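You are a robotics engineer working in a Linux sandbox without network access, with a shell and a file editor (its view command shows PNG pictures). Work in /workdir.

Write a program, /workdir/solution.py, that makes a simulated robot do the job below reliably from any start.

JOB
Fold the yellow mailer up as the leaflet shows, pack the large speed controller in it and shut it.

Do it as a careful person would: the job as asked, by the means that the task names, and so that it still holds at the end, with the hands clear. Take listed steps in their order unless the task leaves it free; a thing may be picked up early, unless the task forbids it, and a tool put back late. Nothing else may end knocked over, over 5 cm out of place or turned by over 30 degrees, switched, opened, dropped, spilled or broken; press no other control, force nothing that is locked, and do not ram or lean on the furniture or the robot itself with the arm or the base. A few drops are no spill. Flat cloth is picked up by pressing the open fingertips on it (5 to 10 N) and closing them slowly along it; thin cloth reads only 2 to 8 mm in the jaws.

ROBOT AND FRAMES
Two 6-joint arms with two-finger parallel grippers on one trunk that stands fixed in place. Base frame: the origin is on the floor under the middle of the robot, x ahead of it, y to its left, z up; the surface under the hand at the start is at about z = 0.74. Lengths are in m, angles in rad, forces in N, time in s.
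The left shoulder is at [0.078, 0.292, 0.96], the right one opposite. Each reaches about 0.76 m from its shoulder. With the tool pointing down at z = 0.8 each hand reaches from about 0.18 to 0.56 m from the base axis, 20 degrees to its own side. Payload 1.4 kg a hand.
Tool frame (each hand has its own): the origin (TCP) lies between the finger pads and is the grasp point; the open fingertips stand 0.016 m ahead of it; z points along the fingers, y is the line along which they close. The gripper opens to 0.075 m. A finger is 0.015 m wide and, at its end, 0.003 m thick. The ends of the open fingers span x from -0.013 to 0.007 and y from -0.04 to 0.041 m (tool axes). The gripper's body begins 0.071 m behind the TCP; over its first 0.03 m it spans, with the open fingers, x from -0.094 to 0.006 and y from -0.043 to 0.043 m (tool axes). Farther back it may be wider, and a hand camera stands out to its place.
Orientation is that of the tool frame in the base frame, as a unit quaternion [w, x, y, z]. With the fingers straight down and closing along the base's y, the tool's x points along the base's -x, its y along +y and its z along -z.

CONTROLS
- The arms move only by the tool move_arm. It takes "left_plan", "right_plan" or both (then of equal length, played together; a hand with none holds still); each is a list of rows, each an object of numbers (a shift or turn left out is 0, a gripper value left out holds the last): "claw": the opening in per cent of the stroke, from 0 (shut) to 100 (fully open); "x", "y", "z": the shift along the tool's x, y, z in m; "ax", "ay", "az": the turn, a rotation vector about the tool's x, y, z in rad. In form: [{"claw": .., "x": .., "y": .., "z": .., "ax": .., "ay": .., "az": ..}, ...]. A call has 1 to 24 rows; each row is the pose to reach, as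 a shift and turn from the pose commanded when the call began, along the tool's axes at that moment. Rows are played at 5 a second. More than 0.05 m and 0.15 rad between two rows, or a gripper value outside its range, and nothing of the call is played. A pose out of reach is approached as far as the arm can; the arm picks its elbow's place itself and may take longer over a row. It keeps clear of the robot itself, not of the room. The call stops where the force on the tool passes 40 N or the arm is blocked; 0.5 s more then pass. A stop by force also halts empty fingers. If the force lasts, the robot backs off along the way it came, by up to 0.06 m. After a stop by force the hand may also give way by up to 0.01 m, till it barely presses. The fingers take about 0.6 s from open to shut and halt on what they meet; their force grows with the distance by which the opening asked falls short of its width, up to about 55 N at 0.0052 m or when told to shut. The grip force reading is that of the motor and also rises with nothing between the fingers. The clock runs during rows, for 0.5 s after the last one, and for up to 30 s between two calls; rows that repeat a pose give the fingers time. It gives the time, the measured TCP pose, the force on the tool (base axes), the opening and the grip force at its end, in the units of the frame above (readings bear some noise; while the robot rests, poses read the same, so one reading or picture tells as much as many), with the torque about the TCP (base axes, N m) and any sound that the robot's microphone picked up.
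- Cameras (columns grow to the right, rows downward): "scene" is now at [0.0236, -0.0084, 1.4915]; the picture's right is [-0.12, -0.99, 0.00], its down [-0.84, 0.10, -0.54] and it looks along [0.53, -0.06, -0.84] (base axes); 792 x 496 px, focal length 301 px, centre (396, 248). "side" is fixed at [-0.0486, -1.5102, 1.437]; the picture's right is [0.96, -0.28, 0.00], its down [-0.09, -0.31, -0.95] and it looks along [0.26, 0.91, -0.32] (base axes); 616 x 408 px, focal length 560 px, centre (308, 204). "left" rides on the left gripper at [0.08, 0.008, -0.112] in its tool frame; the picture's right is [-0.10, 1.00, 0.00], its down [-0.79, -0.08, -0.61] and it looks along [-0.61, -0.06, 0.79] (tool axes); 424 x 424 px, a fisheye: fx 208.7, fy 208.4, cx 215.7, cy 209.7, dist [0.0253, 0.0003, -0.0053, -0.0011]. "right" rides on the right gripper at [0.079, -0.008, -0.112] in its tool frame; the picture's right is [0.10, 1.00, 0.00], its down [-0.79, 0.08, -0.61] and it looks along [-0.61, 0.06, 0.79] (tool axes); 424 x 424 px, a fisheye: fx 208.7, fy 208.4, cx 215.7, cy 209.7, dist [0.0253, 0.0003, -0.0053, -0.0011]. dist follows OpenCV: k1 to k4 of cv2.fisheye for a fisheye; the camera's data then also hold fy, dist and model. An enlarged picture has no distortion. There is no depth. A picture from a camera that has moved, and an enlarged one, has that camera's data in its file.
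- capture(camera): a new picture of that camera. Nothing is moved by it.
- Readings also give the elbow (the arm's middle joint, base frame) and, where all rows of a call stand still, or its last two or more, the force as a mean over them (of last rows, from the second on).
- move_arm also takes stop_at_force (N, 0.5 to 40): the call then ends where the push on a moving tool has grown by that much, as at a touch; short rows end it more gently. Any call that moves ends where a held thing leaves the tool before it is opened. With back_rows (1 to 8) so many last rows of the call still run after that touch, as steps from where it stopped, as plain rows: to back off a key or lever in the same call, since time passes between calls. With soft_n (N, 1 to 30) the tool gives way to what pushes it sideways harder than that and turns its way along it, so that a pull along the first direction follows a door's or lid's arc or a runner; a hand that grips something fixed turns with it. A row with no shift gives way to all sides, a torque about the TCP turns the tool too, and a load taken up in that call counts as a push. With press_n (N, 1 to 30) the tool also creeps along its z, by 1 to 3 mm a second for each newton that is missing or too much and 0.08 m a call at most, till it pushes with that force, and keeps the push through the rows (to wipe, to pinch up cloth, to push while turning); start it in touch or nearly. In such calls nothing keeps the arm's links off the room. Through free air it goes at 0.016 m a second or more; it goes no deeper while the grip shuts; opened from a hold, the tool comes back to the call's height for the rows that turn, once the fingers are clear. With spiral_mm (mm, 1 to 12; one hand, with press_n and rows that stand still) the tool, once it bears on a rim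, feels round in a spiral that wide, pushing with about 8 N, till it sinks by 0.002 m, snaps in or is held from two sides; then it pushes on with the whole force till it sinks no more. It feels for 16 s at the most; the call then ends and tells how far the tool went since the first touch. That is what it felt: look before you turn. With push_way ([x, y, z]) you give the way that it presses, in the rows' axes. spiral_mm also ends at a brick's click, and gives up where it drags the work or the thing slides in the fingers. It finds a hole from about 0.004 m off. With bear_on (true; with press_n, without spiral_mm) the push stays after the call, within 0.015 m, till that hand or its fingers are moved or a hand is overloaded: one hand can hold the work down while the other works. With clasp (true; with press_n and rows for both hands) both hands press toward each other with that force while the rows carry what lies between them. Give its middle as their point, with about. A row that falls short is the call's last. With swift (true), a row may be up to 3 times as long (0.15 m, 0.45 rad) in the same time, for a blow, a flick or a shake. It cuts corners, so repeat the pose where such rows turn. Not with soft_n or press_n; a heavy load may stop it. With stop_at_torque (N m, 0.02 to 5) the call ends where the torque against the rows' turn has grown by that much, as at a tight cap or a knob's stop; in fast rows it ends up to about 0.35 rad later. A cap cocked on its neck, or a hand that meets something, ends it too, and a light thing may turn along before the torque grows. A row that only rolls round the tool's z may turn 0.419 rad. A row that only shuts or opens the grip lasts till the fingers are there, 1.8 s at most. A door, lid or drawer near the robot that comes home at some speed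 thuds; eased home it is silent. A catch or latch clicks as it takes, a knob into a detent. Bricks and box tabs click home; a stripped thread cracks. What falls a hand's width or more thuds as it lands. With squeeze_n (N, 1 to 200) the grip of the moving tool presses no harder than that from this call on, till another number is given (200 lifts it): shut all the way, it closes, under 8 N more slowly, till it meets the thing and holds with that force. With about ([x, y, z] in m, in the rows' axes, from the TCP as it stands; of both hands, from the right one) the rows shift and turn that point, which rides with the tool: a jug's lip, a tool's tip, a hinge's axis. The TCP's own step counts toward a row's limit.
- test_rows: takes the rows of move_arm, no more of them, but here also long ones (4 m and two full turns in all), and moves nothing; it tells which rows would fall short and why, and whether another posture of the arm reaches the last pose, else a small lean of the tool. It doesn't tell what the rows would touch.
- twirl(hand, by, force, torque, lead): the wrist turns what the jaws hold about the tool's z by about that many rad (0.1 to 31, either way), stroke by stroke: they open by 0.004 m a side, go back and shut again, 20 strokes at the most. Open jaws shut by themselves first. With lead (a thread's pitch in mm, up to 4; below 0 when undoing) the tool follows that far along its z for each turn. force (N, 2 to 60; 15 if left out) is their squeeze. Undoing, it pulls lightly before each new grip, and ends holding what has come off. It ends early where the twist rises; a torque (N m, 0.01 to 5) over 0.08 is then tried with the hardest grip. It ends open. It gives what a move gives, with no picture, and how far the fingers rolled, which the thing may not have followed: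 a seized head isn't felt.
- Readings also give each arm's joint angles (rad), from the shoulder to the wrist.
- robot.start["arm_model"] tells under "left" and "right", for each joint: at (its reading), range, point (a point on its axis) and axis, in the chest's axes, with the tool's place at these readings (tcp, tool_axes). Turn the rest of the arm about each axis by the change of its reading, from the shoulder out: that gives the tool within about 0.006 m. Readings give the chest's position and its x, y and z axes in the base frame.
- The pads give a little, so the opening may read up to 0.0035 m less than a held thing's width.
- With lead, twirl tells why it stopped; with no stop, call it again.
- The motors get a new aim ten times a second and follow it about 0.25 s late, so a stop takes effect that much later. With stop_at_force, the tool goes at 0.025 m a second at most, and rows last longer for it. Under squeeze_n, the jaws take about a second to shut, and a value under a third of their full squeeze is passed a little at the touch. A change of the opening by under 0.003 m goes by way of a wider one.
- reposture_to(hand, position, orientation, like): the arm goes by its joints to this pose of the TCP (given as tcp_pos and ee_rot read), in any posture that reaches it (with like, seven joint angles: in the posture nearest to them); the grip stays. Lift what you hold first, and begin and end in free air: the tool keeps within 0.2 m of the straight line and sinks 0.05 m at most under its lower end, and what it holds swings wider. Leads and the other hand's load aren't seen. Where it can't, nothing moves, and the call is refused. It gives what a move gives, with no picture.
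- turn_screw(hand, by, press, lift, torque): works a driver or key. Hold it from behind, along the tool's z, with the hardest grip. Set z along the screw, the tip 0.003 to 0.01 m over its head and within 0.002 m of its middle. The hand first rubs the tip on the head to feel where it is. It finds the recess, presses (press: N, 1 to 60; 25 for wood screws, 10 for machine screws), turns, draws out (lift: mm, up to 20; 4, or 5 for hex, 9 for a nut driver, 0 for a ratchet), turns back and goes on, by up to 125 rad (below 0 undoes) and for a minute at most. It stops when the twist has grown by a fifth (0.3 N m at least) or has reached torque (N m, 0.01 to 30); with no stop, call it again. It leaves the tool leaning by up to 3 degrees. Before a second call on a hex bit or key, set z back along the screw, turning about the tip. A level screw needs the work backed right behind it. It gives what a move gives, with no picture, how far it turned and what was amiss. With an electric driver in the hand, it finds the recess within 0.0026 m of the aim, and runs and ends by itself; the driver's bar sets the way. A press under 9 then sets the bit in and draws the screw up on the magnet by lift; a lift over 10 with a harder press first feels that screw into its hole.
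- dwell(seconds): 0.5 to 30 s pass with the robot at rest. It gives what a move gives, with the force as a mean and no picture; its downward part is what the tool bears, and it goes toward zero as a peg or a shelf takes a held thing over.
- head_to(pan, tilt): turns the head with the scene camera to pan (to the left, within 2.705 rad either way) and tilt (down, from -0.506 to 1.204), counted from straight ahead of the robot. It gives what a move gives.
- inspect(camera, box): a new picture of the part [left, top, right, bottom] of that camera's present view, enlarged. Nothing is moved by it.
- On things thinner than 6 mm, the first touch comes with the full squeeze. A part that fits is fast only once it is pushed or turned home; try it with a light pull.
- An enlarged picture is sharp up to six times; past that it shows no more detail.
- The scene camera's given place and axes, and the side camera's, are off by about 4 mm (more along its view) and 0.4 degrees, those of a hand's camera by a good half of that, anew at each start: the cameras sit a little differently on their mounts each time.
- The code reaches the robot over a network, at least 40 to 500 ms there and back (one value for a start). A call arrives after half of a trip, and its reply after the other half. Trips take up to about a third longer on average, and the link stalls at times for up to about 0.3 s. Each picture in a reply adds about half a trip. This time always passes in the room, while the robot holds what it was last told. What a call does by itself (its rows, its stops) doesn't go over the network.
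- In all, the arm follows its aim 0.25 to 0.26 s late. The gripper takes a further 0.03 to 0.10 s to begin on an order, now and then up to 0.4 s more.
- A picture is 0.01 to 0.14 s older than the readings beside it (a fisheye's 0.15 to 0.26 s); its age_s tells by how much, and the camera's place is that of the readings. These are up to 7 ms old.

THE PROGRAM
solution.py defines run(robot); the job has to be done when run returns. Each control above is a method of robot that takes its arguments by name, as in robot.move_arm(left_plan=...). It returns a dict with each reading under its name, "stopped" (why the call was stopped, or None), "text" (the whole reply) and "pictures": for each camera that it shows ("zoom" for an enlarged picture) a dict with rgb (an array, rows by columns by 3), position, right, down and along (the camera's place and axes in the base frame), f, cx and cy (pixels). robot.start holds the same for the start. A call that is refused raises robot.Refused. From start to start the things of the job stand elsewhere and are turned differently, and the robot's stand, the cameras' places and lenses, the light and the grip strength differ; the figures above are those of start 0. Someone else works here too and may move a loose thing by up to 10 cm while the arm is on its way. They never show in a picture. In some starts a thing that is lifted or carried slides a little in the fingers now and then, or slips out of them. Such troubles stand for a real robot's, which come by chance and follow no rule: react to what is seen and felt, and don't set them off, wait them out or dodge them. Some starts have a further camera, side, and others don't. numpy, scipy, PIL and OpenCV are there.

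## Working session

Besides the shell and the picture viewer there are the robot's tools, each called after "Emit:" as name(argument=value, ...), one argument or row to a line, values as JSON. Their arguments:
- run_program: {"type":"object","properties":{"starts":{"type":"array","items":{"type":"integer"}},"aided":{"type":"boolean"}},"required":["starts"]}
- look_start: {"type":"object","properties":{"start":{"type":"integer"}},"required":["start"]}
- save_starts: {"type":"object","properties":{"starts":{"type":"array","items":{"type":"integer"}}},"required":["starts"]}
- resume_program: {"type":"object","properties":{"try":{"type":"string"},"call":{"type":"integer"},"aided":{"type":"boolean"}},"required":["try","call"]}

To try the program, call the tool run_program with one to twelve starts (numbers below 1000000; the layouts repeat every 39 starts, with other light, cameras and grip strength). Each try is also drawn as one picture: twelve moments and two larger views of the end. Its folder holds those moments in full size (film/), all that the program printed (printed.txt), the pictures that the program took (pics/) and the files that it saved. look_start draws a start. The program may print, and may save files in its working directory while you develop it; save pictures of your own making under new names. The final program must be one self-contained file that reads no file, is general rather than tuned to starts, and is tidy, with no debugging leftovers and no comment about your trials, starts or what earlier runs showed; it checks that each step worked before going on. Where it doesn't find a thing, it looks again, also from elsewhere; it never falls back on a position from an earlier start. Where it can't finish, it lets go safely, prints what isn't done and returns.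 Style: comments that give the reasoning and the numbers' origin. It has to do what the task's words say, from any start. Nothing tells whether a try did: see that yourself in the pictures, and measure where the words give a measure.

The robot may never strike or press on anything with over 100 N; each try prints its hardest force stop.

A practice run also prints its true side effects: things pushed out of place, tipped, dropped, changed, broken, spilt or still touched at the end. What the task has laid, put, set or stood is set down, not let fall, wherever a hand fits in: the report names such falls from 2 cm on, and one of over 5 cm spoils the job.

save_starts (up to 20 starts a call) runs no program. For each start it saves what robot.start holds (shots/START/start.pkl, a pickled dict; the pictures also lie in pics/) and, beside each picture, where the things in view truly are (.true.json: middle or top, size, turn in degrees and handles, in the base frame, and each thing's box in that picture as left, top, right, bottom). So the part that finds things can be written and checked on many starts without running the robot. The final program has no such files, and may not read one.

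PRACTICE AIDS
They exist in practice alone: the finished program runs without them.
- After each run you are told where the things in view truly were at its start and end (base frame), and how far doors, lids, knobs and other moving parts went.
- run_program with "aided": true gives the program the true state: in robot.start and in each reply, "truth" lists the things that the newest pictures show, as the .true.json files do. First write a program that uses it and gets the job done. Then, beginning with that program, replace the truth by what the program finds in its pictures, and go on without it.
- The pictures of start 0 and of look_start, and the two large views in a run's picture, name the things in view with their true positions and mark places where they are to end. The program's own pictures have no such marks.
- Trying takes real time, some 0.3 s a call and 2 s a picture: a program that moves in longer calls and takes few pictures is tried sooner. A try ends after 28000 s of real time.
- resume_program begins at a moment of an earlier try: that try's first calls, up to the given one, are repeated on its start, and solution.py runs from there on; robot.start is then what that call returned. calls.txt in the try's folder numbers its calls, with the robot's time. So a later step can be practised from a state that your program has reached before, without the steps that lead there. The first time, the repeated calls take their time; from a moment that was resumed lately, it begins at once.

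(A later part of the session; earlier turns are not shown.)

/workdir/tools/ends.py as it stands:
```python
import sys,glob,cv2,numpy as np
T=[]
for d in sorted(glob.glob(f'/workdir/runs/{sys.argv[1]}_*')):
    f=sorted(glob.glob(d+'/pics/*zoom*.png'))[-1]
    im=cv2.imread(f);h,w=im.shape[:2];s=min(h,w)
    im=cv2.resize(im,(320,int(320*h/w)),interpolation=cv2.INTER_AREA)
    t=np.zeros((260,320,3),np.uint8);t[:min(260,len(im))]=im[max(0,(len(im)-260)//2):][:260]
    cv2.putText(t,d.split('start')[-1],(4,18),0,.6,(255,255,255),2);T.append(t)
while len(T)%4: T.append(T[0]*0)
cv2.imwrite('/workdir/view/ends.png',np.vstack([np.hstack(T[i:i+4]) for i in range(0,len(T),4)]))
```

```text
truly, at the start (base frame, m): yellow mailer middle [0.406, 0.127, 0.741], turned -70.0 degrees; large speed controller middle [0.524, -0.156, 0.758], turned 98.0 degrees; yellow mailer inside top [0.41, 0.128, 0.743], turned -70.0 degrees; yellow mailer left outer wall middle [0.369, 0.23, 0.741], turned to -0.0 degrees (shut 90.0, open 0.0); yellow mailer left front ear middle [0.299, 0.197, 0.741], turned to -0.0 degrees (shut 90.0, open 0.0); yellow mailer left wall top middle [0.359, 0.258, 0.741], turned to -0.0 degrees (shut 90.0, open 0.0); yellow mailer left inner wall middle [0.349, 0.285, 0.741], turned to -0.0 degrees (shut 90.0, open 0.0); red lead middle [0.265, -0.415, 0.743]; orange lead middle [0.32, -0.415, 0.743]; yellow mailer left back ear middle [0.444, 0.249, 0.741], turned to 0.0 degrees (shut 90.0, open 0.0); blue lead middle [0.375, -0.415, 0.743]; yellow mailer front wall middle [0.333, 0.1, 0.741], turned to 0.0 degrees (shut 90.0, open 0.0); red plug middle [0.262, -0.529, 0.746], turned -180.0 degrees; orange plug middle [0.317, -0.531, 0.746], turned -180.0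 degrees; red plug middle [0.262, -0.301, 0.746], turned 0.0 degrees; orange plug middle [0.317, -0.298, 0.746], turned 0.0 degrees
truly, at the end (base frame, m): yellow mailer middle [0.398, 0.06, 0.741], turned -84.0 degrees; large speed controller middle [0.414, 0.056, 0.761], turned 98.0 degrees; yellow mailer inside top [0.402, 0.06, 0.743], turned -84.0 degrees; red lead middle [0.265, -0.415, 0.743]; orange lead middle [0.32, -0.415, 0.743]; red plug middle [0.262, -0.301, 0.746], turned 0.0 degrees; orange plug middle [0.317, -0.298, 0.746], turned 0.0 degrees; blue lead middle [0.375, -0.415, 0.743]; blue plug middle [0.372, -0.298, 0.746], turned 0.0 degrees; red plug middle [0.262, -0.529, 0.746], turned -180.0 degrees; orange plug middle [0.317, -0.531, 0.746], turned -180.0 degrees; blue plug middle [0.372, -0.531, 0.746], turned -180.0 degrees; yellow mailer left wall top middle [0.389, 0.14, 0.795], turned to 85.6 degrees (shut 90.0, open 0.0); yellow mailer left front ear middle [0.36, 0.136, 0.767], turned to 89.4 degrees (shut 90.0, open 0.0); yellow mailer left outer wall middle [0.389, 0.143, 0.768], turned to 89.5 degrees (shut 90.0, open 0.0); yellow mailer left inner wall middle [0.39, 0.136, 0.769], turned to 93.6 degrees (shut 90.0, open 0.0)
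truly, parts that move: yellow mailer left outer wall turns from 90 (shut) to 0 (open) degrees: -0 at the start, -1.5 to 90.5 on the way, 89.5 at the end; yellow mailer left front ear turns from 90 (shut) to 0 (open) degrees: -0 at the start, -21.9 to 149 on the way, 89.4 at the end; yellow mailer left wall top turns from 90 (shut) to 0 (open) degrees: -0 at the start, -3.1 to 97.9 on the way, 85.6 at the end; yellow mailer left inner wall turns from 90 (shut) to 0 (open) degrees: -0 at the start, -0 to 107.4 on the way, 93.6 at the end; yellow mailer left back ear turns from 90 (shut) to 0 (open) degrees: 0 at the start, -25.5 to 151.9 on the way, 89.4 at the end; yellow mailer front wall turns from 90 (shut) to 0 (open) degrees: 0 at the start, 0 to 144.1 on the way, 89 at the end; yellow mailer back wall turns from 90 (shut) to 0 (open) degrees: -0 at the start, -0 to 147.2 on the way, 91.4 at the end; yellow mailer right back ear turns from 90 (shut) to 0 (open) degrees: 0 at the start, -25.5 to 154.3 on the way, 89.4 at the end
The mailer is folded, the speed controller is in it and the lid is shut.

start 3307: the program ran to its end; ended at 1319 s after 472 calls; force stops 0; side effects: none; picture: runs/129_start3307/film.png
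truly, at the start (base frame, m): yellow mailer middle [0.402, 0.069, 0.741], turned -73.0 degrees; large speed controller middle [0.542, -0.067, 0.758], turned 134.0 degrees; yellow mailer inside top [0.406, 0.07, 0.743], turned -73.0 degrees; red plug middle [0.362, -0.479, 0.746], turned 180.0 degrees; orange plug middle [0.417, -0.481, 0.746], turned 180.0 degrees; blue plug middle [0.472, -0.481, 0.746], turned 180.0 degrees; red lead middle [0.365, -0.365, 0.743]; yellow mailer left front ear middle [0.299, 0.145, 0.741], turned to -0.0 degrees (shut 90.0, open 0.0); orange lead middle [0.42, -0.365, 0.743]; yellow mailer left outer wall middle [0.37, 0.174, 0.741], turned to -0.0 degrees (shut 90.0, open 0.0); yellow mailer left wall top middle [0.362, 0.203, 0.741], turned to -0.0 degrees (shut 90.0, open 0.0); yellow mailer left inner wall middle [0.353, 0.231, 0.741], turned to -0.0 degrees (shut 90.0, open 0.0); blue lead middle [0.475, -0.365, 0.743]; yellow mailer front wall middle [0.328, 0.047, 0.741], turned to 0.0 degrees (shut 90.0, open 0.0); yellow mailer left back ear middle [0.446, 0.189, 0.741], turned to 0.0 degrees (shut 90.0, open 0.0); yellow mailer back wall middle [0.477, 0.092, 0.741], turned to -0.0 degrees (shut 90.0, open 0.0)
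truly, at the end (base frame, m): yellow mailer middle [0.404, 0.07, 0.741], turned -85.0 degrees; large speed controller middle [0.409, 0.07, 0.761], turned 98.0 degrees; yellow mailer inside top [0.408, 0.07, 0.743], turned -85.0 degrees; red lead middle [0.365, -0.365, 0.743]; red plug middle [0.362, -0.479, 0.746], turned 180.0 degrees; orange lead middle [0.42, -0.365, 0.743]; red plug middle [0.362, -0.251, 0.746], turned 0.0 degrees; orange plug middle [0.417, -0.481, 0.746], turned 180.0 degrees; orange plug middle [0.417, -0.249, 0.746], turned 0.0 degrees; blue lead middle [0.475, -0.365, 0.743]; yellow mailer left wall top middle [0.396, 0.15, 0.795], turned to 85.8 degrees (shut 90.0, open 0.0); blue plug middle [0.472, -0.481, 0.746], turned 180.0 degrees; yellow mailer left front ear middle [0.367, 0.147, 0.767], turned to 89.4 degrees (shut 90.0, open 0.0); blue plug middle [0.472, -0.249, 0.746], turned 0.0 degrees; yellow mailer left outer wall middle [0.396, 0.153, 0.768], turned to 89.5 degrees (shut 90.0, open 0.0); yellow mailer left inner wall middle [0.397, 0.146, 0.769], turned to 93.4 degrees (shut 90.0, open 0.0)
truly, parts that move: yellow mailer left front ear turns from 90 (shut) to 0 (open) degrees: -0 at the start, -30.7 to 152.7 on the way, 89.4 at the end; yellow mailer left outer wall turns from 90 (shut) to 0 (open) degrees: -0 at the start, -1.8 to 90.1 on the way, 89.5 at the end; yellow mailer left wall top turns from 90 (shut) to 0 (open) degrees: -0 at the start, -3.4 to 97.9 on the way, 85.8 at the end; yellow mailer left inner wall turns from 90 (shut) to 0 (open) degrees: -0 at the start, -0.1 to 106.4 on the way, 93.4 at the end; yellow mailer front wall turns from 90 (shut) to 0 (open) degrees: 0 at the start, 0 to 147.5 on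 the way, 87.9 at the end; yellow mailer left back ear turns from 90 (shut) to 0 (open) degrees: 0 at the start, -25.8 to 152.6 on the way, 89.4 at the end; yellow mailer back wall turns from 90 (shut) to 0 (open) degrees: -0 at the start, -0 to 147.3 on the way, 91.4 at the end; yellow mailer right back ear turns from 90 (shut) to 0 (open) degrees: 0 at the start, -25.8 to 152.3 on the way, 89.4 at the end
The mailer is folded, the speed controller is in it and the lid is shut.

start 3349: the program ran to its end; ended at 1282 s after 493 calls; force stops 0; side effects: none; picture: runs/129_start3349/film.png
truly, at the start (base frame, m): yellow mailer middle [0.444, 0.002, 0.741], turned -110.0 degrees; large speed controller middle [0.657, -0.182, 0.758], turned 132.0 degrees; yellow mailer inside top [0.448, 0.001, 0.743], turned -110.0 degrees; yellow mailer front wall middle [0.372, 0.029, 0.741], turned to 0.0 degrees (shut 90.0, open 0.0); yellow mailer left front ear middle [0.408, 0.125, 0.741], turned to -0.0 degrees (shut 90.0, open 0.0); yellow mailer right front ear middle [0.337, -0.067, 0.741], turned to -0.0 degrees (shut 90.0, open 0.0); yellow mailer left outer wall middle [0.483, 0.105, 0.741], turned to -0.0 degrees (shut 90.0, open 0.0); yellow mailer left wall top middle [0.493, 0.133, 0.741], turned to -0.0 degrees (shut 90.0, open 0.0); yellow mailer left inner wall middle [0.503, 0.16, 0.741], turned to -0.0 degrees (shut 90.0, open 0.0); yellow mailer right inner wall middle [0.385, -0.156, 0.741], turned to -0.0 degrees (shut 90.0, open 0.0); yellow mailer right wall top middle [0.395, -0.129, 0.741], turned to -0.0 degrees (shut 90.0, open 0.0); yellow mailer right outer wall middle [0.406, -0.101, 0.741], turned to -0.0 degrees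 (shut 90.0, open 0.0); yellow mailer back wall middle [0.518, -0.025, 0.741], turned to -0.0 degrees (shut 90.0, open 0.0); yellow mailer left back ear middle [0.552, 0.071, 0.741], turned to 0.0 degrees (shut 90.0, open 0.0); yellow mailer right back ear middle [0.48, -0.12, 0.741], turned to 0.0 degrees (shut 90.0, open 0.0); red plug middle [0.362, -0.351, 0.746], turned 0.0 degrees
truly, at the end (base frame, m): yellow mailer middle [0.399, 0.071, 0.741], turned -86.0 degrees; large speed controller middle [0.405, 0.068, 0.761], turned 92.0 degrees; yellow mailer inside top [0.403, 0.071, 0.743], turned -86.0 degrees; red plug middle [0.362, -0.351, 0.746], turned 0.0 degrees; red lead middle [0.365, -0.465, 0.743]; orange plug middle [0.417, -0.348, 0.746], turned 0.0 degrees; orange lead middle [0.42, -0.465, 0.743]; blue plug middle [0.472, -0.348, 0.746], turned 0.0 degrees; yellow mailer left wall top middle [0.393, 0.151, 0.795], turned to 85.8 degrees (shut 90.0, open 0.0); red plug middle [0.362, -0.579, 0.746], turned -180.0 degrees; blue lead middle [0.475, -0.465, 0.743]; yellow mailer left front ear middle [0.363, 0.149, 0.767], turned to 89.4 degrees (shut 90.0, open 0.0); yellow mailer left outer wall middle [0.393, 0.154, 0.768], turned to 89.5 degrees (shut 90.0, open 0.0); yellow mailer left inner wall middle [0.393, 0.147, 0.769], turned to 93.4 degrees (shut 90.0, open 0.0); yellow mailer left lid wing middle [0.394, 0.142, 0.773], turned to 93.7 degrees (shut 90.0, open 0.0); orange plug middle [0.417, -0.581, 0.746], turned -180.0 degrees
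truly, parts that move: yellow mailer front wall turns from 90 (shut) to 0 (open) degrees: 0 at the start, 0 to 148.2 on the way, 88.2 at the end; yellow mailer left front ear turns from 90 (shut) to 0 (open) degrees: -0 at the start, -33.6 to 153.2 on the way, 89.4 at the end; yellow mailer right front ear turns from 90 (shut) to 0 (open) degrees: -0 at the start, -33.6 to 152.9 on the way, 89.4 at the end; yellow mailer left outer wall turns from 90 (shut) to 0 (open) degrees: -0 at the start, -1.4 to 90.5 on the way, 89.5 at the end; yellow mailer left wall top turns from 90 (shut) to 0 (open) degrees: -0 at the start, -3 to 99.2 on the way, 85.8 at the end; yellow mailer left inner wall turns from 90 (shut) to 0 (open) degrees: -0 at the start, -0 to 108.6 on the way, 93.4 at the end; yellow mailer right inner wall turns from 90 (shut) to 0 (open) degrees: -0 at the start, -0 to 107.9 on the way, 93.7 at the end; yellow mailer right wall top turns from 90 (shut) to 0 (open) degrees: -0 at the start, -3.8 to 99.1 on the way, 85.5 at the end
The mailer is folded, the speed controller is in it and the lid is shut.
```

```bash
cd /workdir && python3 tools/ends.py 129
```

```text
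(no output)
```

View /workdir/view/ends.png

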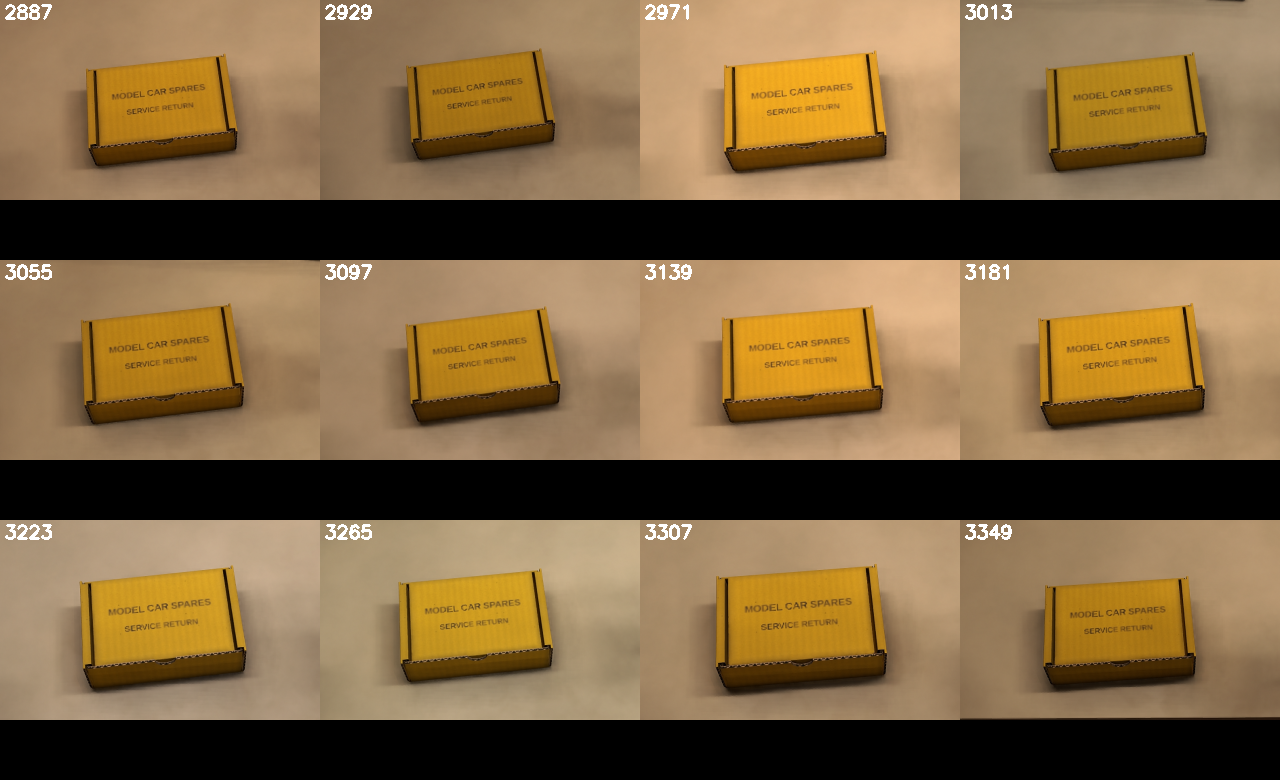

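Emit:
run_program(
  starts=[2676,3395,3479,3521,3563,3647,3731,3815,3857,3897,3937,3977],
)

```text
start 2676: the program ran to its end; ended at 1194 s after 494 calls; force stops 0; side effects: none; picture: runs/130_start2676/film.png
truly, at the start (base frame, m): yellow mailer middle [0.271, 0.124, 0.741], turned -72.0 degrees; large speed controller middle [0.338, -0.135, 0.758], turned -155.0 degrees; yellow mailer inside top [0.275, 0.125, 0.743], turned -72.0 degrees; yellow mailer right inner wall middle [0.324, -0.036, 0.741], turned to -0.0 degrees (shut 90.0, open 0.0); yellow mailer right wall top middle [0.315, -0.009, 0.741], turned to -0.0 degrees (shut 90.0, open 0.0); yellow mailer left back ear middle [0.311, 0.245, 0.741], turned to 0.0 degrees (shut 90.0, open 0.0); yellow mailer back wall middle [0.345, 0.149, 0.741], turned to -0.0 degrees (shut 90.0, open 0.0); yellow mailer right front ear middle [0.231, 0.003, 0.741], turned to -0.0 degrees (shut 90.0, open 0.0); yellow mailer right outer wall middle [0.306, 0.02, 0.741], turned to -0.0 degrees (shut 90.0, open 0.0); yellow mailer left lid wing middle [0.39, 0.259, 0.741], turned to 0.0 degrees (shut 90.0, open 0.0); yellow mailer lid middle [0.418, 0.173, 0.741], turned to -0.0 degrees (shut 90.0, open 0.0); yellow mailer left outer wall middle [0.236, 0.228, 0.741], turned to -0.0 degrees (shut 90.0, open 0.0); yellow mailer left wall top middle [0.227, 0.257, 0.741], turned to -0.0 degrees (shut 90.0, open 0.0); yellow mailer right back ear middle [0.376, 0.051, 0.741], turned to 0.0 degrees (shut 90.0, open 0.0); yellow mailer left inner wall middle [0.218, 0.284, 0.741], turned to -0.0 degrees (shut 90.0, open 0.0); yellow mailer tuck flap middle [0.487, 0.196, 0.741], turned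 to -0.0 degrees (shut 90.0, open 0.0)
truly, at the end (base frame, m): yellow mailer middle [0.388, 0.058, 0.741], turned -84.0 degrees; large speed controller middle [0.39, 0.053, 0.761], turned -174.0 degrees; yellow mailer inside top [0.392, 0.058, 0.743], turned -84.0 degrees; orange lead middle [0.27, -0.415, 0.743]; blue lead middle [0.325, -0.415, 0.743]; red lead middle [0.215, -0.415, 0.743]; orange plug middle [0.267, -0.298, 0.746], turned 0.0 degrees; blue plug middle [0.322, -0.298, 0.746], turned 0.0 degrees; red plug middle [0.212, -0.301, 0.746], turned 0.0 degrees; orange plug middle [0.267, -0.531, 0.746], turned -180.0 degrees; blue plug middle [0.322, -0.531, 0.746], turned -180.0 degrees; red plug middle [0.212, -0.529, 0.746], turned -180.0 degrees; yellow mailer left wall top middle [0.379, 0.138, 0.795], turned to 85.4 degrees (shut 90.0, open 0.0); yellow mailer left front ear middle [0.35, 0.134, 0.767], turned to 89.4 degrees (shut 90.0, open 0.0); yellow mailer left outer wall middle [0.379, 0.141, 0.768], turned to 89.5 degrees (shut 90.0, open 0.0); yellow mailer left inner wall middle [0.379, 0.134, 0.769], turned to 93.8 degrees (shut 90.0, open 0.0)
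truly, parts that move: yellow mailer right inner wall turns from 90 (shut) to 0 (open) degrees: -0 at the start, -0.2 to 108.3 on the way, 93.9 at the end; yellow mailer right wall top turns from 90 (shut) to 0 (open) degrees: -0 at the start, -3.7 to 97.9 on the way, 85.3 at the end; yellow mailer left back ear turns from 90 (shut) to 0 (open) degrees: 0 at the start, -43.3 to 154.6 on the way, 89.4 at the end; yellow mailer back wall turns from 90 (shut) to 0 (open) degrees: -0 at the start, -0 to 152.3 on the way, 91.4 at the end; yellow mailer right front ear turns from 90 (shut) to 0 (open) degrees: -0 at the start, -30.5 to 150.4 on the way, 89.4 at the end; yellow mailer right outer wall turns from 90 (shut) to 0 (open) degrees: -0 at the start, -1.6 to 90.5 on the way, 89.5 at the end; yellow mailer left lid wing turns from 90 (shut) to 0 (open) degrees: 0 at the start, 0 to 166.6 on the way, 94.7 at the end; yellow mailer lid turns from 90 (shut) to 0 (open) degrees: -0 at the start, -3.7 to 91.2 on the way, 91 at the end
The mailer is folded, the speed controller is in it and the lid is shut.

start 3395: the program ran to its end; ended at 1300 s after 516 calls; force stops 0; side effects: none; picture: runs/130_start3395/film.png
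truly, at the start (base frame, m): yellow mailer middle [0.232, 0.086, 0.741], turned -88.0 degrees; large speed controller middle [0.405, -0.169, 0.758], turned 152.0 degrees; yellow mailer inside top [0.236, 0.086, 0.743], turned -88.0 degrees; blue plug middle [0.322, -0.481, 0.746], turned -180.0 degrees; yellow mailer back wall middle [0.31, 0.089, 0.741], turned to -0.0 degrees (shut 90.0, open 0.0); yellow mailer left back ear middle [0.305, 0.191, 0.741], turned to 0.0 degrees (shut 90.0, open 0.0); orange plug middle [0.267, -0.481, 0.746], turned -180.0 degrees; yellow mailer lid middle [0.386, 0.092, 0.741], turned to -0.0 degrees (shut 90.0, open 0.0); yellow mailer left lid wing middle [0.384, 0.183, 0.741], turned to 0.0 degrees (shut 90.0, open 0.0); yellow mailer left outer wall middle [0.228, 0.196, 0.741], turned to -0.0 degrees (shut 90.0, open 0.0); red plug middle [0.212, -0.479, 0.746], turned -180.0 degrees; yellow mailer left wall top middle [0.227, 0.226, 0.741], turned to -0.0 degrees (shut 90.0, open 0.0); yellow mailer right back ear middle [0.312, -0.013, 0.741], turned to 0.0 degrees (shut 90.0, open 0.0); blue lead middle [0.325, -0.365, 0.743]; yellow mailer right lid wing middle [0.39, 0.001, 0.741], turned to 0.0 degrees (shut 90.0, open 0.0); yellow mailer left inner wall middle [0.226, 0.255, 0.741], turned to -0.0 degrees (shut 90.0, open 0.0)
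truly, at the end (base frame, m): yellow mailer middle [0.401, 0.06, 0.741], turned -83.0 degrees; large speed controller middle [0.408, 0.056, 0.761], turned -168.0 degrees; yellow mailer inside top [0.405, 0.061, 0.743], turned -83.0 degrees; orange lead middle [0.27, -0.365, 0.743]; red lead middle [0.215, -0.365, 0.743]; blue lead middle [0.325, -0.365, 0.743]; orange plug middle [0.267, -0.481, 0.746], turned -180.0 degrees; blue plug middle [0.322, -0.481, 0.746], turned -180.0 degrees; red plug middle [0.212, -0.479, 0.746], turned -180.0 degrees; orange plug middle [0.267, -0.248, 0.746], turned 0.0 degrees; blue plug middle [0.322, -0.248, 0.746], turned 0.0 degrees; red plug middle [0.212, -0.251, 0.746], turned 0.0 degrees; yellow mailer left wall top middle [0.391, 0.14, 0.795], turned to 85.4 degrees (shut 90.0, open 0.0); yellow mailer left front ear middle [0.362, 0.136, 0.767], turned to 89.4 degrees (shut 90.0, open 0.0); yellow mailer left outer wall middle [0.391, 0.143, 0.768], turned to 89.5 degrees (shut 90.0, open 0.0); yellow mailer left inner wall middle [0.392, 0.136, 0.769], turned to 93.8 degrees (shut 90.0, open 0.0)
truly, parts that move: yellow mailer back wall turns from 90 (shut) to 0 (open) degrees: -0 at the start, -0 to 154.4 on the way, 91.4 at the end; yellow mailer left back ear turns from 90 (shut) to 0 (open) degrees: 0 at the start, -50.5 to 157.9 on the way, 89.4 at the end; yellow mailer lid turns from 90 (shut) to 0 (open) degrees: -0 at the start, -4.6 to 91.2 on the way, 91 at the end; yellow mailer left lid wing turns from 90 (shut) to 0 (open) degrees: 0 at the start, 0 to 166.6 on the way, 94.7 at the end; yellow mailer left outer wall turns from 90 (shut) to 0 (open) degrees: -0 at the start, -1.3 to 90.5 on the way, 89.5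 at the end; yellow mailer left wall top turns from 90 (shut) to 0 (open) degrees: -0 at the start, -2.8 to 99.3 on the way, 85.4 at the end; yellow mailer right back ear turns from 90 (shut) to 0 (open) degrees: 0 at the start, -50.5 to 153.8 on the way, 89.4 at the end; yellow mailer right lid wing turns from 90 (shut) to 0 (open) degrees: 0 at the start, 0 to 164 on the way, 93.6 at the end
The mailer is folded, the speed controller is in it and the lid is shut.

start 3479: the program ran to its end; ended at 1430 s after 500 calls; force stops 0; side effects: none; picture: runs/130_start3479/film.png
truly, at the start (base frame, m): yellow mailer middle [0.415, 0.102, 0.741], turned 126.0 degrees; large speed controller middle [0.48, -0.162, 0.758], turned 62.0 degrees; yellow mailer inside top [0.412, 0.1, 0.743], turned 126.0 degrees; yellow mailer right outer wall middle [0.351, 0.192, 0.741], turned to -0.0 degrees (shut 90.0, open 0.0); yellow mailer right wall top middle [0.334, 0.216, 0.741], turned to -0.0 degrees (shut 90.0, open 0.0); yellow mailer right inner wall middle [0.317, 0.24, 0.741], turned to -0.0 degrees (shut 90.0, open 0.0); yellow mailer right back ear middle [0.294, 0.141, 0.741], turned to 0.0 degrees (shut 90.0, open 0.0); yellow mailer right front ear middle [0.418, 0.23, 0.741], turned to -0.0 degrees (shut 90.0, open 0.0); orange lead middle [0.27, -0.465, 0.743]; blue lead middle [0.325, -0.465, 0.743]; red lead middle [0.215, -0.465, 0.743]; yellow mailer back wall middle [0.352, 0.057, 0.741], turned to -0.0 degrees (shut 90.0, open 0.0); yellow mailer front wall middle [0.479, 0.148, 0.741], turned to 0.0 degrees (shut 90.0, open 0.0); orange plug middle [0.267, -0.348, 0.746], turned 0.0 degrees; blue plug middle [0.322, -0.348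, 0.746], turned 0.0 degrees; yellow mailer right lid wing middle [0.236, 0.086, 0.741], turned to 0.0 degrees (shut 90.0, open 0.0)
truly, at the end (base frame, m): yellow mailer middle [0.392, 0.056, 0.741], turned -83.0 degrees; large speed controller middle [0.404, 0.056, 0.761], turned 7.0 degrees; yellow mailer inside top [0.396, 0.057, 0.743], turned -83.0 degrees; orange plug middle [0.267, -0.348, 0.746], turned 0.0 degrees; blue plug middle [0.322, -0.348, 0.746], turned 0.0 degrees; red plug middle [0.212, -0.351, 0.746], turned 0.0 degrees; orange lead middle [0.27, -0.465, 0.743]; blue lead middle [0.325, -0.465, 0.743]; red lead middle [0.215, -0.465, 0.743]; orange plug middle [0.267, -0.581, 0.746], turned -180.0 degrees; blue plug middle [0.322, -0.581, 0.746], turned -180.0 degrees; red plug middle [0.212, -0.579, 0.746], turned -180.0 degrees; yellow mailer left wall top middle [0.383, 0.136, 0.795], turned to 85.2 degrees (shut 90.0, open 0.0); yellow mailer left front ear middle [0.354, 0.132, 0.767], turned to 89.4 degrees (shut 90.0, open 0.0); yellow mailer left outer wall middle [0.383, 0.139, 0.768], turned to 89.5 degrees (shut 90.0, open 0.0); yellow mailer left inner wall middle [0.384, 0.132, 0.769], turned to 93.9 degrees (shut 90.0, open 0.0)
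truly, parts that move: yellow mailer right outer wall turns from 90 (shut) to 0 (open) degrees: -0 at the start, -1.6 to 90.5 on the way, 89.5 at the end; yellow mailer right wall top turns from 90 (shut) to 0 (open) degrees: -0 at the start, -3.5 to 98.5 on the way, 86.2 at the end; yellow mailer right inner wall turns from 90 (shut) to 0 (open) degrees: -0 at the start, -0.1 to 98.2 on the way, 93 at the end; yellow mailer right back ear turns from 90 (shut) to 0 (open) degrees: 0 at the start, -27.8 to 147.1 on the way, 89.4 at the end; yellow mailer right front ear turns from 90 (shut) to 0 (open) degrees: -0 at the start, -33.4 to 151 on the way, 89.4 at the end; yellow mailer back wall turns from 90 (shut) to 0 (open) degrees: -0 at the start, -0 to 147.9 on the way, 91.4 at the end; yellow mailer front wall turns from 90 (shut) to 0 (open) degrees: 0 at the start, 0 to 148.1 on the way, 89.1 at the end; yellow mailer right lid wing turns from 90 (shut) to 0 (open) degrees: 0 at the start, 0 to 169.1 on the way, 93.9 at the end
The mailer is folded, the speed controller is in it and the lid is shut.

start 3521: the program ran to its end; ended at 1257 s after 463 calls; force stops 0; side effects: none; picture: runs/130_start3521/film.png
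truly, at the start (base frame, m): yellow mailer middle [0.359, -0.026, 0.741], turned -150.0 degrees; large speed controller middle [0.419, -0.333, 0.758], turned -144.0 degrees; yellow mailer inside top [0.361, -0.029, 0.743], turned -150.0 degrees; yellow mailer front wall middle [0.321, 0.041, 0.741], turned to 0.0 degrees (shut 90.0, open 0.0); yellow mailer left front ear middle [0.41, 0.092, 0.741], turned to -0.0 degrees (shut 90.0, open 0.0); yellow mailer right front ear middle [0.233, -0.011, 0.741], turned to -0.0 degrees (shut 90.0, open 0.0); yellow mailer left outer wall middle [0.455, 0.029, 0.741], turned to -0.0 degrees (shut 90.0, open 0.0); yellow mailer right lid wing middle [0.358, -0.206, 0.741], turned to 0.0 degrees (shut 90.0, open 0.0); yellow mailer left wall top middle [0.481, 0.044, 0.741], turned to -0.0 degrees (shut 90.0, open 0.0); yellow mailer right back ear middle [0.309, -0.143, 0.741], turned to 0.0 degrees (shut 90.0, open 0.0); yellow mailer right outer wall middle [0.264, -0.081, 0.741], turned to -0.0 degrees (shut 90.0, open 0.0); yellow mailer left inner wall middle [0.506, 0.059, 0.741], turned to -0.0 degrees (shut 90.0, open 0.0); yellow mailer back wall middle [0.399, -0.094, 0.741], turned to -0.0 degrees (shut 90.0, open 0.0); yellow mailer right wall top middle [0.238, -0.096, 0.741], turned to -0.0 degrees (shut 90.0, open 0.0); yellow mailer lid middle [0.437, -0.16, 0.741], turned to -0.0 degrees (shut 90.0, open 0.0); yellow mailer left back ear middle [0.486, -0.041, 0.741], turned to 0.0 degrees (shut 90.0, open 0.0)
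truly, at the end (base frame, m): yellow mailer middle [0.391, 0.073, 0.741], turned -84.0 degrees; large speed controller middle [0.394, 0.071, 0.761], turned -175.0 degrees; yellow mailer inside top [0.395, 0.073, 0.743], turned -84.0 degrees; orange plug middle [0.267, -0.399, 0.746], turned 0.0 degrees; blue plug middle [0.322, -0.399, 0.746], turned 0.0 degrees; red plug middle [0.212, -0.401, 0.746], turned 0.0 degrees; orange lead middle [0.27, -0.515, 0.743]; blue lead middle [0.325, -0.515, 0.743]; red lead middle [0.215, -0.515, 0.743]; yellow mailer left wall top middle [0.383, 0.153, 0.795], turned to 85.9 degrees (shut 90.0, open 0.0); yellow mailer left front ear middle [0.353, 0.149, 0.767], turned to 89.4 degrees (shut 90.0, open 0.0); yellow mailer left outer wall middle [0.383, 0.156, 0.768], turned to 89.5 degrees (shut 90.0, open 0.0); yellow mailer left inner wall middle [0.383, 0.149, 0.769], turned to 93.3 degrees (shut 90.0, open 0.0); yellow mailer left lid wing middle [0.384, 0.143, 0.773], turned to 94.6 degrees (shut 90.0, open 0.0); yellow mailer left back ear middle [0.411, 0.155, 0.766], turned to 89.4 degrees (shut 90.0, open 0.0); orange plug middle [0.267, -0.631, 0.746], turned 180.0 degrees
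truly, parts that move: yellow mailer front wall turns from 90 (shut) to 0 (open) degrees: 0 at the start, 0 to 146.6 on the way, 88.3 at the end; yellow mailer left front ear turns from 90 (shut) to 0 (open) degrees: -0 at the start, -27.9 to 148.3 on the way, 89.4 at the end; yellow mailer right front ear turns from 90 (shut) to 0 (open) degrees: -0 at the start, -27.9 to 153.1 on the way, 89.4 at the end; yellow mailer left outer wall turns from 90 (shut) to 0 (open) degrees: -0 at the start, -1.5 to 90.5 on the way, 89.5 at the end; yellow mailer right lid wing turns from 90 (shut) to 0 (open) degrees: 0 at the start, 0 to 166 on the way, 94.8 at the end; yellow mailer left wall top turns from 90 (shut) to 0 (open) degrees: -0 at the start, -3.1 to 98.9 on the way, 85.9 at the end; yellow mailer right back ear turns from 90 (shut) to 0 (open) degrees: 0 at the start, -25.3 to 154.3 on the way, 89.4 at the end; yellow mailer right outer wall turns from 90 (shut) to 0 (open) degrees: -0 at the start, -1.5 to 90.5 on the way, 89.5 at the end
The mailer is folded, the speed controller is in it and the lid is shut.

start 3563: the program ran to its end; ended at 1298 s after 525 calls; force stops 0; side effects: none; picture: runs/130_start3563/film.png
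truly, at the start (base frame, m): yellow mailer middle [0.474, 0.024, 0.741], turned -15.0 degrees; large speed controller middle [0.47, -0.179, 0.758], turned 76.0 degrees; yellow mailer inside top [0.475, 0.028, 0.743], turned -15.0 degrees; red plug middle [0.312, -0.579, 0.746], turned 180.0 degrees; yellow mailer left back ear middle [0.395, 0.124, 0.741], turned to 0.0 degrees (shut 90.0, open 0.0); orange plug middle [0.367, -0.581, 0.746], turned 180.0 degrees; yellow mailer left lid wing middle [0.426, 0.198, 0.741], turned to 0.0 degrees (shut 90.0, open 0.0); red lead middle [0.315, -0.465, 0.743]; orange lead middle [0.37, -0.465, 0.743]; blue plug middle [0.422, -0.581, 0.746], turned 180.0 degrees; yellow mailer left wall top middle [0.339, 0.06, 0.741], turned to -0.0 degrees (shut 90.0, open 0.0); yellow mailer left inner wall middle [0.311, 0.068, 0.741], turned to -0.0 degrees (shut 90.0, open 0.0); yellow mailer left outer wall middle [0.367, 0.052, 0.741], turned to -0.0 degrees (shut 90.0, open 0.0); blue lead middle [0.425, -0.465, 0.743]; yellow mailer back wall middle [0.494, 0.1, 0.741], turned to -0.0 degrees (shut 90.0, open 0.0); yellow mailer lid middle [0.514, 0.173, 0.741], turned to -0.0 degrees (shut 90.0, open 0.0)
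truly, at the end (base frame, m): yellow mailer middle [0.393, 0.07, 0.741], turned -84.0 degrees; large speed controller middle [0.404, 0.07, 0.761], turned 7.0 degrees; yellow mailer inside top [0.397, 0.071, 0.743], turned -84.0 degrees; red plug middle [0.312, -0.351, 0.746], turned 0.0 degrees; orange plug middle [0.367, -0.349, 0.746], turned 0.0 degrees; red lead middle [0.315, -0.465, 0.743]; orange lead middle [0.37, -0.465, 0.743]; blue plug middle [0.422, -0.349, 0.746], turned 0.0 degrees; blue lead middle [0.425, -0.465, 0.743]; red plug middle [0.312, -0.579, 0.746], turned 180.0 degrees; yellow mailer left wall top middle [0.385, 0.15, 0.795], turned to 85.4 degrees (shut 90.0, open 0.0); orange plug middle [0.367, -0.581, 0.746], turned 180.0 degrees; yellow mailer left front ear middle [0.355, 0.147, 0.767], turned to 89.4 degrees (shut 90.0, open 0.0); yellow mailer left outer wall middle [0.385, 0.153, 0.768], turned to 89.5 degrees (shut 90.0, open 0.0); yellow mailer left inner wall middle [0.385, 0.146, 0.769], turned to 93.8 degrees (shut 90.0, open 0.0); yellow mailer left lid wing middle [0.386, 0.141, 0.773], turned to 92.9 degrees (shut 90.0, open 0.0)
truly, parts that move: yellow mailer left back ear turns from 90 (shut) to 0 (open) degrees: 0 at the start, -47 to 153.9 on the way, 89.4 at the end; yellow mailer left lid wing turns from 90 (shut) to 0 (open) degrees: 0 at the start, 0 to 165 on the way, 92.9 at the end; yellow mailer left wall top turns from 90 (shut) to 0 (open) degrees: -0 at the start, -2.9 to 99.1 on the way, 85.4 at the end; yellow mailer left inner wall turns from 90 (shut) to 0 (open) degrees: -0 at the start, -0 to 104.8 on the way, 93.8 at the end; yellow mailer left outer wall turns from 90 (shut) to 0 (open) degrees: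 -0 at the start, -1.2 to 90.5 on the way, 89.5 at the end; yellow mailer back wall turns from 90 (shut) to 0 (open) degrees: -0 at the start, -0 to 153.4 on the way, 91.4 at the end; yellow mailer lid turns from 90 (shut) to 0 (open) degrees: -0 at the start, -5.3 to 91.2 on the way, 91 at the end; yellow mailer tuck flap turns from 90 (shut) to 0 (open) degrees: -0 at the start, -4.8 to 116.9 on the way, 88.6 at the end
The mailer is folded, the speed controller is in it and the lid is shut.

start 3647: the program ran to its end; ended at 1210 s after 504 calls; force stops 0; side effects: none; picture: runs/130_start3647/film.png
truly, at the start (base frame, m): yellow mailer middle [0.301, 0.225, 0.741], turned -112.0 degrees; large speed controller middle [0.5, 0.01, 0.758], turned 150.0 degrees; yellow mailer inside top [0.305, 0.224, 0.743], turned -112.0 degrees; orange lead middle [0.32, -0.315, 0.743]; red lead middle [0.265, -0.315, 0.743]; orange plug middle [0.317, -0.431, 0.746], turned -180.0 degrees; blue lead middle [0.375, -0.315, 0.743]; red plug middle [0.262, -0.429, 0.746], turned -180.0 degrees; blue plug middle [0.372, -0.431, 0.746], turned -180.0 degrees; yellow mailer front wall middle [0.229, 0.254, 0.741], turned to 0.0 degrees (shut 90.0, open 0.0); yellow mailer left front ear middle [0.268, 0.348, 0.741], turned to -0.0 degrees (shut 90.0, open 0.0); yellow mailer left outer wall middle [0.342, 0.327, 0.741], turned to -0.0 degrees (shut 90.0, open 0.0); yellow mailer left wall top middle [0.353, 0.355, 0.741], turned to -0.0 degrees (shut 90.0, open 0.0); orange plug middle [0.317, -0.198, 0.746], turned 0.0 degrees; red plug middle [0.262, -0.201, 0.746], turned 0.0 degrees; yellow mailer back wall middle [0.374, 0.196, 0.741], turned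 to -0.0 degrees (shut 90.0, open 0.0)
truly, at the end (base frame, m): yellow mailer middle [0.402, 0.088, 0.741], turned -81.0 degrees; large speed controller middle [0.409, 0.085, 0.761], turned 102.0 degrees; yellow mailer inside top [0.406, 0.089, 0.743], turned -81.0 degrees; red plug middle [0.262, -0.429, 0.746], turned -180.0 degrees; orange plug middle [0.317, -0.431, 0.746], turned -180.0 degrees; red lead middle [0.265, -0.315, 0.743]; orange lead middle [0.32, -0.315, 0.743]; blue plug middle [0.372, -0.431, 0.746], turned -180.0 degrees; blue lead middle [0.375, -0.315, 0.743]; red plug middle [0.262, -0.201, 0.746], turned 0.0 degrees; yellow mailer left wall top middle [0.389, 0.167, 0.795], turned to 85.3 degrees (shut 90.0, open 0.0); orange plug middle [0.317, -0.198, 0.746], turned 0.0 degrees; yellow mailer left front ear middle [0.36, 0.163, 0.767], turned to 89.4 degrees (shut 90.0, open 0.0); blue plug middle [0.372, -0.198, 0.746], turned 0.0 degrees; yellow mailer left outer wall middle [0.389, 0.171, 0.768], turned to 89.5 degrees (shut 90.0, open 0.0); yellow mailer left inner wall middle [0.39, 0.163, 0.769], turned to 93.9 degrees (shut 90.0, open 0.0)
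truly, parts that move: yellow mailer front wall turns from 90 (shut) to 0 (open) degrees: 0 at the start, 0 to 146.9 on the way, 89 at the end; yellow mailer left front ear turns from 90 (shut) to 0 (open) degrees: -0 at the start, -27.9 to 153.8 on the way, 89.4 at the end; yellow mailer left outer wall turns from 90 (shut) to 0 (open) degrees: -0 at the start, -1.3 to 90.5 on the way, 89.5 at the end; yellow mailer left wall top turns from 90 (shut) to 0 (open) degrees: -0 at the start, -2.9 to 99.3 on the way, 85.3 at the end; yellow mailer back wall turns from 90 (shut) to 0 (open) degrees: -0 at the start, -0 to 152 on the way, 91.4 at the end; yellow mailer left inner wall turns from 90 (shut) to 0 (open) degrees: -0 at the start, -0 to 108.8 on the way, 93.9 at the end; yellow mailer left back ear turns from 90 (shut) to 0 (open) degrees: 0 at the start, -41.5 to 154.2 on the way, 89.4 at the end; yellow mailer lid turns from 90 (shut) to 0 (open) degrees: -0 at the start, -6.2 to 91.2 on the way, 91.1 at the end
The mailer is folded, the speed controller is in it and the lid is shut.

start 3731: the program ran to its end; ended at 1356 s after 519 calls; force stops 0; side effects: none; picture: runs/130_start3731/film.png
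truly, at the start (base frame, m): yellow mailer middle [0.267, 0.003, 0.741], turned -97.0 degrees; large speed controller middle [0.489, -0.249, 0.758], turned 83.0 degrees; yellow mailer inside top [0.271, 0.002, 0.743], turned -97.0 degrees; yellow mailer right inner wall middle [0.247, -0.165, 0.741], turned to -0.0 degrees (shut 90.0, open 0.0); yellow mailer right back ear middle [0.331, -0.108, 0.741], turned to 0.0 degrees (shut 90.0, open 0.0); blue plug middle [0.322, -0.399, 0.746], turned 0.0 degrees; yellow mailer right wall top middle [0.25, -0.136, 0.741], turned to -0.0 degrees (shut 90.0, open 0.0); yellow mailer right lid wing middle [0.41, -0.106, 0.741], turned to 0.0 degrees (shut 90.0, open 0.0); yellow mailer left outer wall middle [0.28, 0.112, 0.741], turned to -0.0 degrees (shut 90.0, open 0.0); orange plug middle [0.267, -0.399, 0.746], turned 0.0 degrees; yellow mailer left wall top middle [0.284, 0.142, 0.741], turned to -0.0 degrees (shut 90.0, open 0.0); yellow mailer right outer wall middle [0.254, -0.106, 0.741], turned to -0.0 degrees (shut 90.0, open 0.0); yellow mailer left front ear middle [0.203, 0.114, 0.741], turned to -0.0 degrees (shut 90.0, open 0.0); yellow mailer left back ear middle [0.355, 0.095, 0.741], turned to 0.0 degrees (shut 90.0, open 0.0); yellow mailer front wall middle [0.19, 0.012, 0.741], turned to 0.0 degrees (shut 90.0, open 0.0); yellow mailer left inner wall middle [0.287, 0.171, 0.741], turned to -0.0 degrees (shut 90.0, open 0.0)
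truly, at the end (base frame, m): yellow mailer middle [0.393, 0.068, 0.741], turned -81.0 degrees; large speed controller middle [0.399, 0.07, 0.761], turned 98.0 degrees; yellow mailer inside top [0.397, 0.069, 0.743], turned -81.0 degrees; orange plug middle [0.267, -0.399, 0.746], turned 0.0 degrees; blue plug middle [0.322, -0.399, 0.746], turned 0.0 degrees; red plug middle [0.212, -0.401, 0.746], turned 0.0 degrees; orange lead middle [0.27, -0.515, 0.743]; blue lead middle [0.325, -0.515, 0.743]; red lead middle [0.215, -0.515, 0.743]; yellow mailer left wall top middle [0.382, 0.148, 0.795], turned to 85.3 degrees (shut 90.0, open 0.0); yellow mailer left front ear middle [0.352, 0.143, 0.767], turned to 89.4 degrees (shut 90.0, open 0.0); yellow mailer left outer wall middle [0.381, 0.151, 0.768], turned to 89.5 degrees (shut 90.0, open 0.0); yellow mailer left inner wall middle [0.382, 0.144, 0.769], turned to 93.9 degrees (shut 90.0, open 0.0); yellow mailer left lid wing middle [0.383, 0.138, 0.773], turned to 94.9 degrees (shut 90.0, open 0.0); yellow mailer left back ear middle [0.41, 0.152, 0.766], turned to 89.4 degrees (shut 90.0, open 0.0); orange plug middle [0.267, -0.631, 0.746], turned 180.0 degrees
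truly, parts that move: yellow mailer right inner wall turns from 90 (shut) to 0 (open) degrees: -0 at the start, -0 to 105.8 on the way, 94.2 at the end; yellow mailer right back ear turns from 90 (shut) to 0 (open) degrees: 0 at the start, -12.9 to 153.8 on the way, 89.4 at the end; yellow mailer right wall top turns from 90 (shut) to 0 (open) degrees: -0 at the start, -3.7 to 95.6 on the way, 85 at the end; yellow mailer right lid wing turns from 90 (shut) to 0 (open) degrees: 0 at the start, -0.5 to 164.2 on the way, 93.7 at the end; yellow mailer left outer wall turns from 90 (shut) to 0 (open) degrees: -0 at the start, -1.8 to 90.5 on the way, 89.5 at the end; yellow mailer left wall top turns from 90 (shut) to 0 (open) degrees: -0 at the start, -3.3 to 98.7 on the way, 85.3 at the end; yellow mailer right outer wall turns from 90 (shut) to 0 (open) degrees: -0 at the start, -1.8 to 90.5 on the way, 89.5 at the end; yellow mailer left front ear turns from 90 (shut) to 0 (open) degrees: -0 at the start, -30.9 to 150.3 on the way, 89.4 at the end
The mailer is folded, the speed controller is in it and the lid is shut.

start 3815: the program ran to its end; ended at 1341 s after 483 calls; force stops 0; side effects: none; picture: runs/130_start3815/film.png
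truly, at the start (base frame, m): yellow mailer middle [0.429, 0.141, 0.741], turned -111.0 degrees; large speed controller middle [0.545, -0.133, 0.758], turned -125.0 degrees; yellow mailer inside top [0.433, 0.14, 0.743], turned -111.0 degrees; red lead middle [0.315, -0.465, 0.743]; red plug middle [0.312, -0.351, 0.746], turned 0.0 degrees; orange lead middle [0.37, -0.465, 0.743]; yellow mailer left front ear middle [0.395, 0.264, 0.741], turned to -0.0 degrees (shut 90.0, open 0.0); orange plug middle [0.367, -0.349, 0.746], turned 0.0 degrees; yellow mailer front wall middle [0.357, 0.169, 0.741], turned to 0.0 degrees (shut 90.0, open 0.0); blue lead middle [0.425, -0.465, 0.743]; red plug middle [0.312, -0.579, 0.746], turned 180.0 degrees; blue plug middle [0.422, -0.349, 0.746], turned 0.0 degrees; orange plug middle [0.367, -0.581, 0.746], turned 180.0 degrees; yellow mailer left outer wall middle [0.469, 0.244, 0.741], turned to -0.0 degrees (shut 90.0, open 0.0); yellow mailer left wall top middle [0.48, 0.272, 0.741], turned to -0.0 degrees (shut 90.0, open 0.0); yellow mailer right front ear middle [0.321, 0.074, 0.741], turned to 0.0 degrees (shut 90.0, open 0.0)
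truly, at the end (base frame, m): yellow mailer middle [0.395, 0.065, 0.741], turned -84.0 degrees; large speed controller middle [0.402, 0.066, 0.761], turned -174.0 degrees; yellow mailer inside top [0.399, 0.066, 0.743], turned -84.0 degrees; red plug middle [0.312, -0.351, 0.746], turned 0.0 degrees; red lead middle [0.315, -0.465, 0.743]; orange plug middle [0.367, -0.349, 0.746], turned 0.0 degrees; orange lead middle [0.37, -0.465, 0.743]; blue plug middle [0.422, -0.349, 0.746], turned 0.0 degrees; blue lead middle [0.425, -0.465, 0.743]; red plug middle [0.312, -0.579, 0.746], turned 180.0 degrees; yellow mailer left wall top middle [0.388, 0.145, 0.795], turned to 85.4 degrees (shut 90.0, open 0.0); orange plug middle [0.367, -0.581, 0.746], turned 180.0 degrees; yellow mailer left front ear middle [0.358, 0.142, 0.767], turned to 89.4 degrees (shut 90.0, open 0.0); yellow mailer left outer wall middle [0.387, 0.148, 0.768], turned to 89.5 degrees (shut 90.0, open 0.0); yellow mailer left inner wall middle [0.388, 0.141, 0.769], turned to 93.8 degrees (shut 90.0, open 0.0); yellow mailer left lid wing middle [0.389, 0.135, 0.773], turned to 95.0 degrees (shut 90.0, open 0.0)
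truly, parts that move: yellow mailer left front ear turns from 90 (shut) to 0 (open) degrees: -0 at the start, -26.5 to 149.1 on the way, 89.4 at the end; yellow mailer front wall turns from 90 (shut) to 0 (open) degrees: 0 at the start, 0 to 145.8 on the way, 88.1 at the end; yellow mailer left outer wall turns from 90 (shut) to 0 (open) degrees: -0 at the start, -1.7 to 90.5 on the way, 89.5 at the end; yellow mailer left wall top turns from 90 (shut) to 0 (open) degrees: -0 at the start, -3.2 to 98.7 on the way, 85.4 at the end; yellow mailer right front ear turns from 90 (shut) to 0 (open) degrees: 0 at the start, -26.5 to 152.4 on the way, 89.4 at the end; yellow mailer left inner wall turns from 90 (shut) to 0 (open) degrees: -0 at the start, -0 to 109.4 on the way, 93.8 at the end; yellow mailer back wall turns from 90 (shut) to 0 (open) degrees: 0 at the start, 0 to 147.3 on the way, 91.4 at the end; yellow mailer left back ear turns from 90 (shut) to 0 (open) degrees: 0 at the start, -25.8 to 154.9 on the way, 89.4 at the end
The mailer is folded, the speed controller is in it and the lid is shut.

start 3857: the program ran to its end; ended at 1263 s after 521 calls; force stops 1, the hardest at 40 N; side effects: none; picture: runs/130_start3857/film.png
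truly, at the start (base frame, m): yellow mailer middle [0.32, 0.068, 0.741], turned -63.0 degrees; large speed controller middle [0.483, -0.074, 0.758], turned -171.0 degrees; yellow mailer inside top [0.324, 0.07, 0.743], turned -63.0 degrees; blue plug middle [0.372, -0.531, 0.746], turned -180.0 degrees; yellow mailer left back ear middle [0.342, 0.194, 0.741], turned to 0.0 degrees (shut 90.0, open 0.0); orange plug middle [0.317, -0.531, 0.746], turned -180.0 degrees; orange lead middle [0.32, -0.415, 0.743]; blue lead middle [0.375, -0.415, 0.743]; yellow mailer left outer wall middle [0.27, 0.166, 0.741], turned to -0.0 degrees (shut 90.0, open 0.0); yellow mailer left lid wing middle [0.417, 0.219, 0.741], turned to 0.0 degrees (shut 90.0, open 0.0); red plug middle [0.262, -0.529, 0.746], turned -180.0 degrees; yellow mailer left wall top middle [0.257, 0.193, 0.741], turned to -0.0 degrees (shut 90.0, open 0.0); yellow mailer back wall middle [0.39, 0.103, 0.741], turned to -0.0 degrees (shut 90.0, open 0.0); yellow mailer left inner wall middle [0.244, 0.218, 0.741], turned to -0.0 degrees (shut 90.0, open 0.0); red lead middle [0.265, -0.415, 0.743]; yellow mailer lid middle [0.458, 0.138, 0.741], turned to -0.0 degrees (shut 90.0, open 0.0)
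truly, at the end (base frame, m): yellow mailer middle [0.4, 0.064, 0.741], turned -83.0 degrees; large speed controller middle [0.406, 0.064, 0.761], turned -172.0 degrees; yellow mailer inside top [0.404, 0.064, 0.743], turned -83.0 degrees; red lead middle [0.265, -0.415, 0.743]; orange lead middle [0.32, -0.415, 0.743]; red plug middle [0.262, -0.301, 0.746], turned 0.0 degrees; orange plug middle [0.317, -0.298, 0.746], turned 0.0 degrees; blue lead middle [0.375, -0.415, 0.743]; blue plug middle [0.372, -0.298, 0.746], turned 0.0 degrees; red plug middle [0.262, -0.529, 0.746], turned -180.0 degrees; orange plug middle [0.317, -0.531, 0.746], turned -180.0 degrees; blue plug middle [0.372, -0.531, 0.746], turned -180.0 degrees; yellow mailer left wall top middle [0.39, 0.144, 0.795], turned to 85.5 degrees (shut 90.0, open 0.0); yellow mailer left front ear middle [0.36, 0.14, 0.767], turned to 89.4 degrees (shut 90.0, open 0.0); yellow mailer left outer wall middle [0.389, 0.147, 0.768], turned to 89.5 degrees (shut 90.0, open 0.0); yellow mailer left inner wall middle [0.39, 0.14, 0.769], turned to 93.6 degrees (shut 90.0, open 0.0)
truly, parts that move: yellow mailer left back ear turns from 90 (shut) to 0 (open) degrees: 0 at the start, -50.7 to 153 on the way, 89.4 at the end; yellow mailer left outer wall turns from 90 (shut) to 0 (open) degrees: -0 at the start, -1.4 to 90.5 on the way, 89.5 at the end; yellow mailer left lid wing turns from 90 (shut) to 0 (open) degrees: 0 at the start, 0 to 166.1 on the way, 94.8 at the end; yellow mailer left wall top turns from 90 (shut) to 0 (open) degrees: -0 at the start, -2.9 to 99.2 on the way, 85.5 at the end; yellow mailer back wall turns from 90 (shut) to 0 (open) degrees: -0 at the start, -0 to 154.5 on the way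, 91.4 at the end; yellow mailer left inner wall turns from 90 (shut) to 0 (open) degrees: -0 at the start, -0.2 to 106.3 on the way, 93.6 at the end; yellow mailer lid turns from 90 (shut) to 0 (open) degrees: -0 at the start, -4 to 91.2 on the way, 91.1 at the end; yellow mailer right back ear turns from 90 (shut) to 0 (open) degrees: 0 at the start, -50.7 to 152.7 on the way, 89.4 at the end
The mailer is folded, the speed controller is in it and the lid is shut.

start 3897: the program ran to its end; ended at 1284 s after 476 calls; force stops 0; side effects: none; picture: runs/130_start3897/film.png
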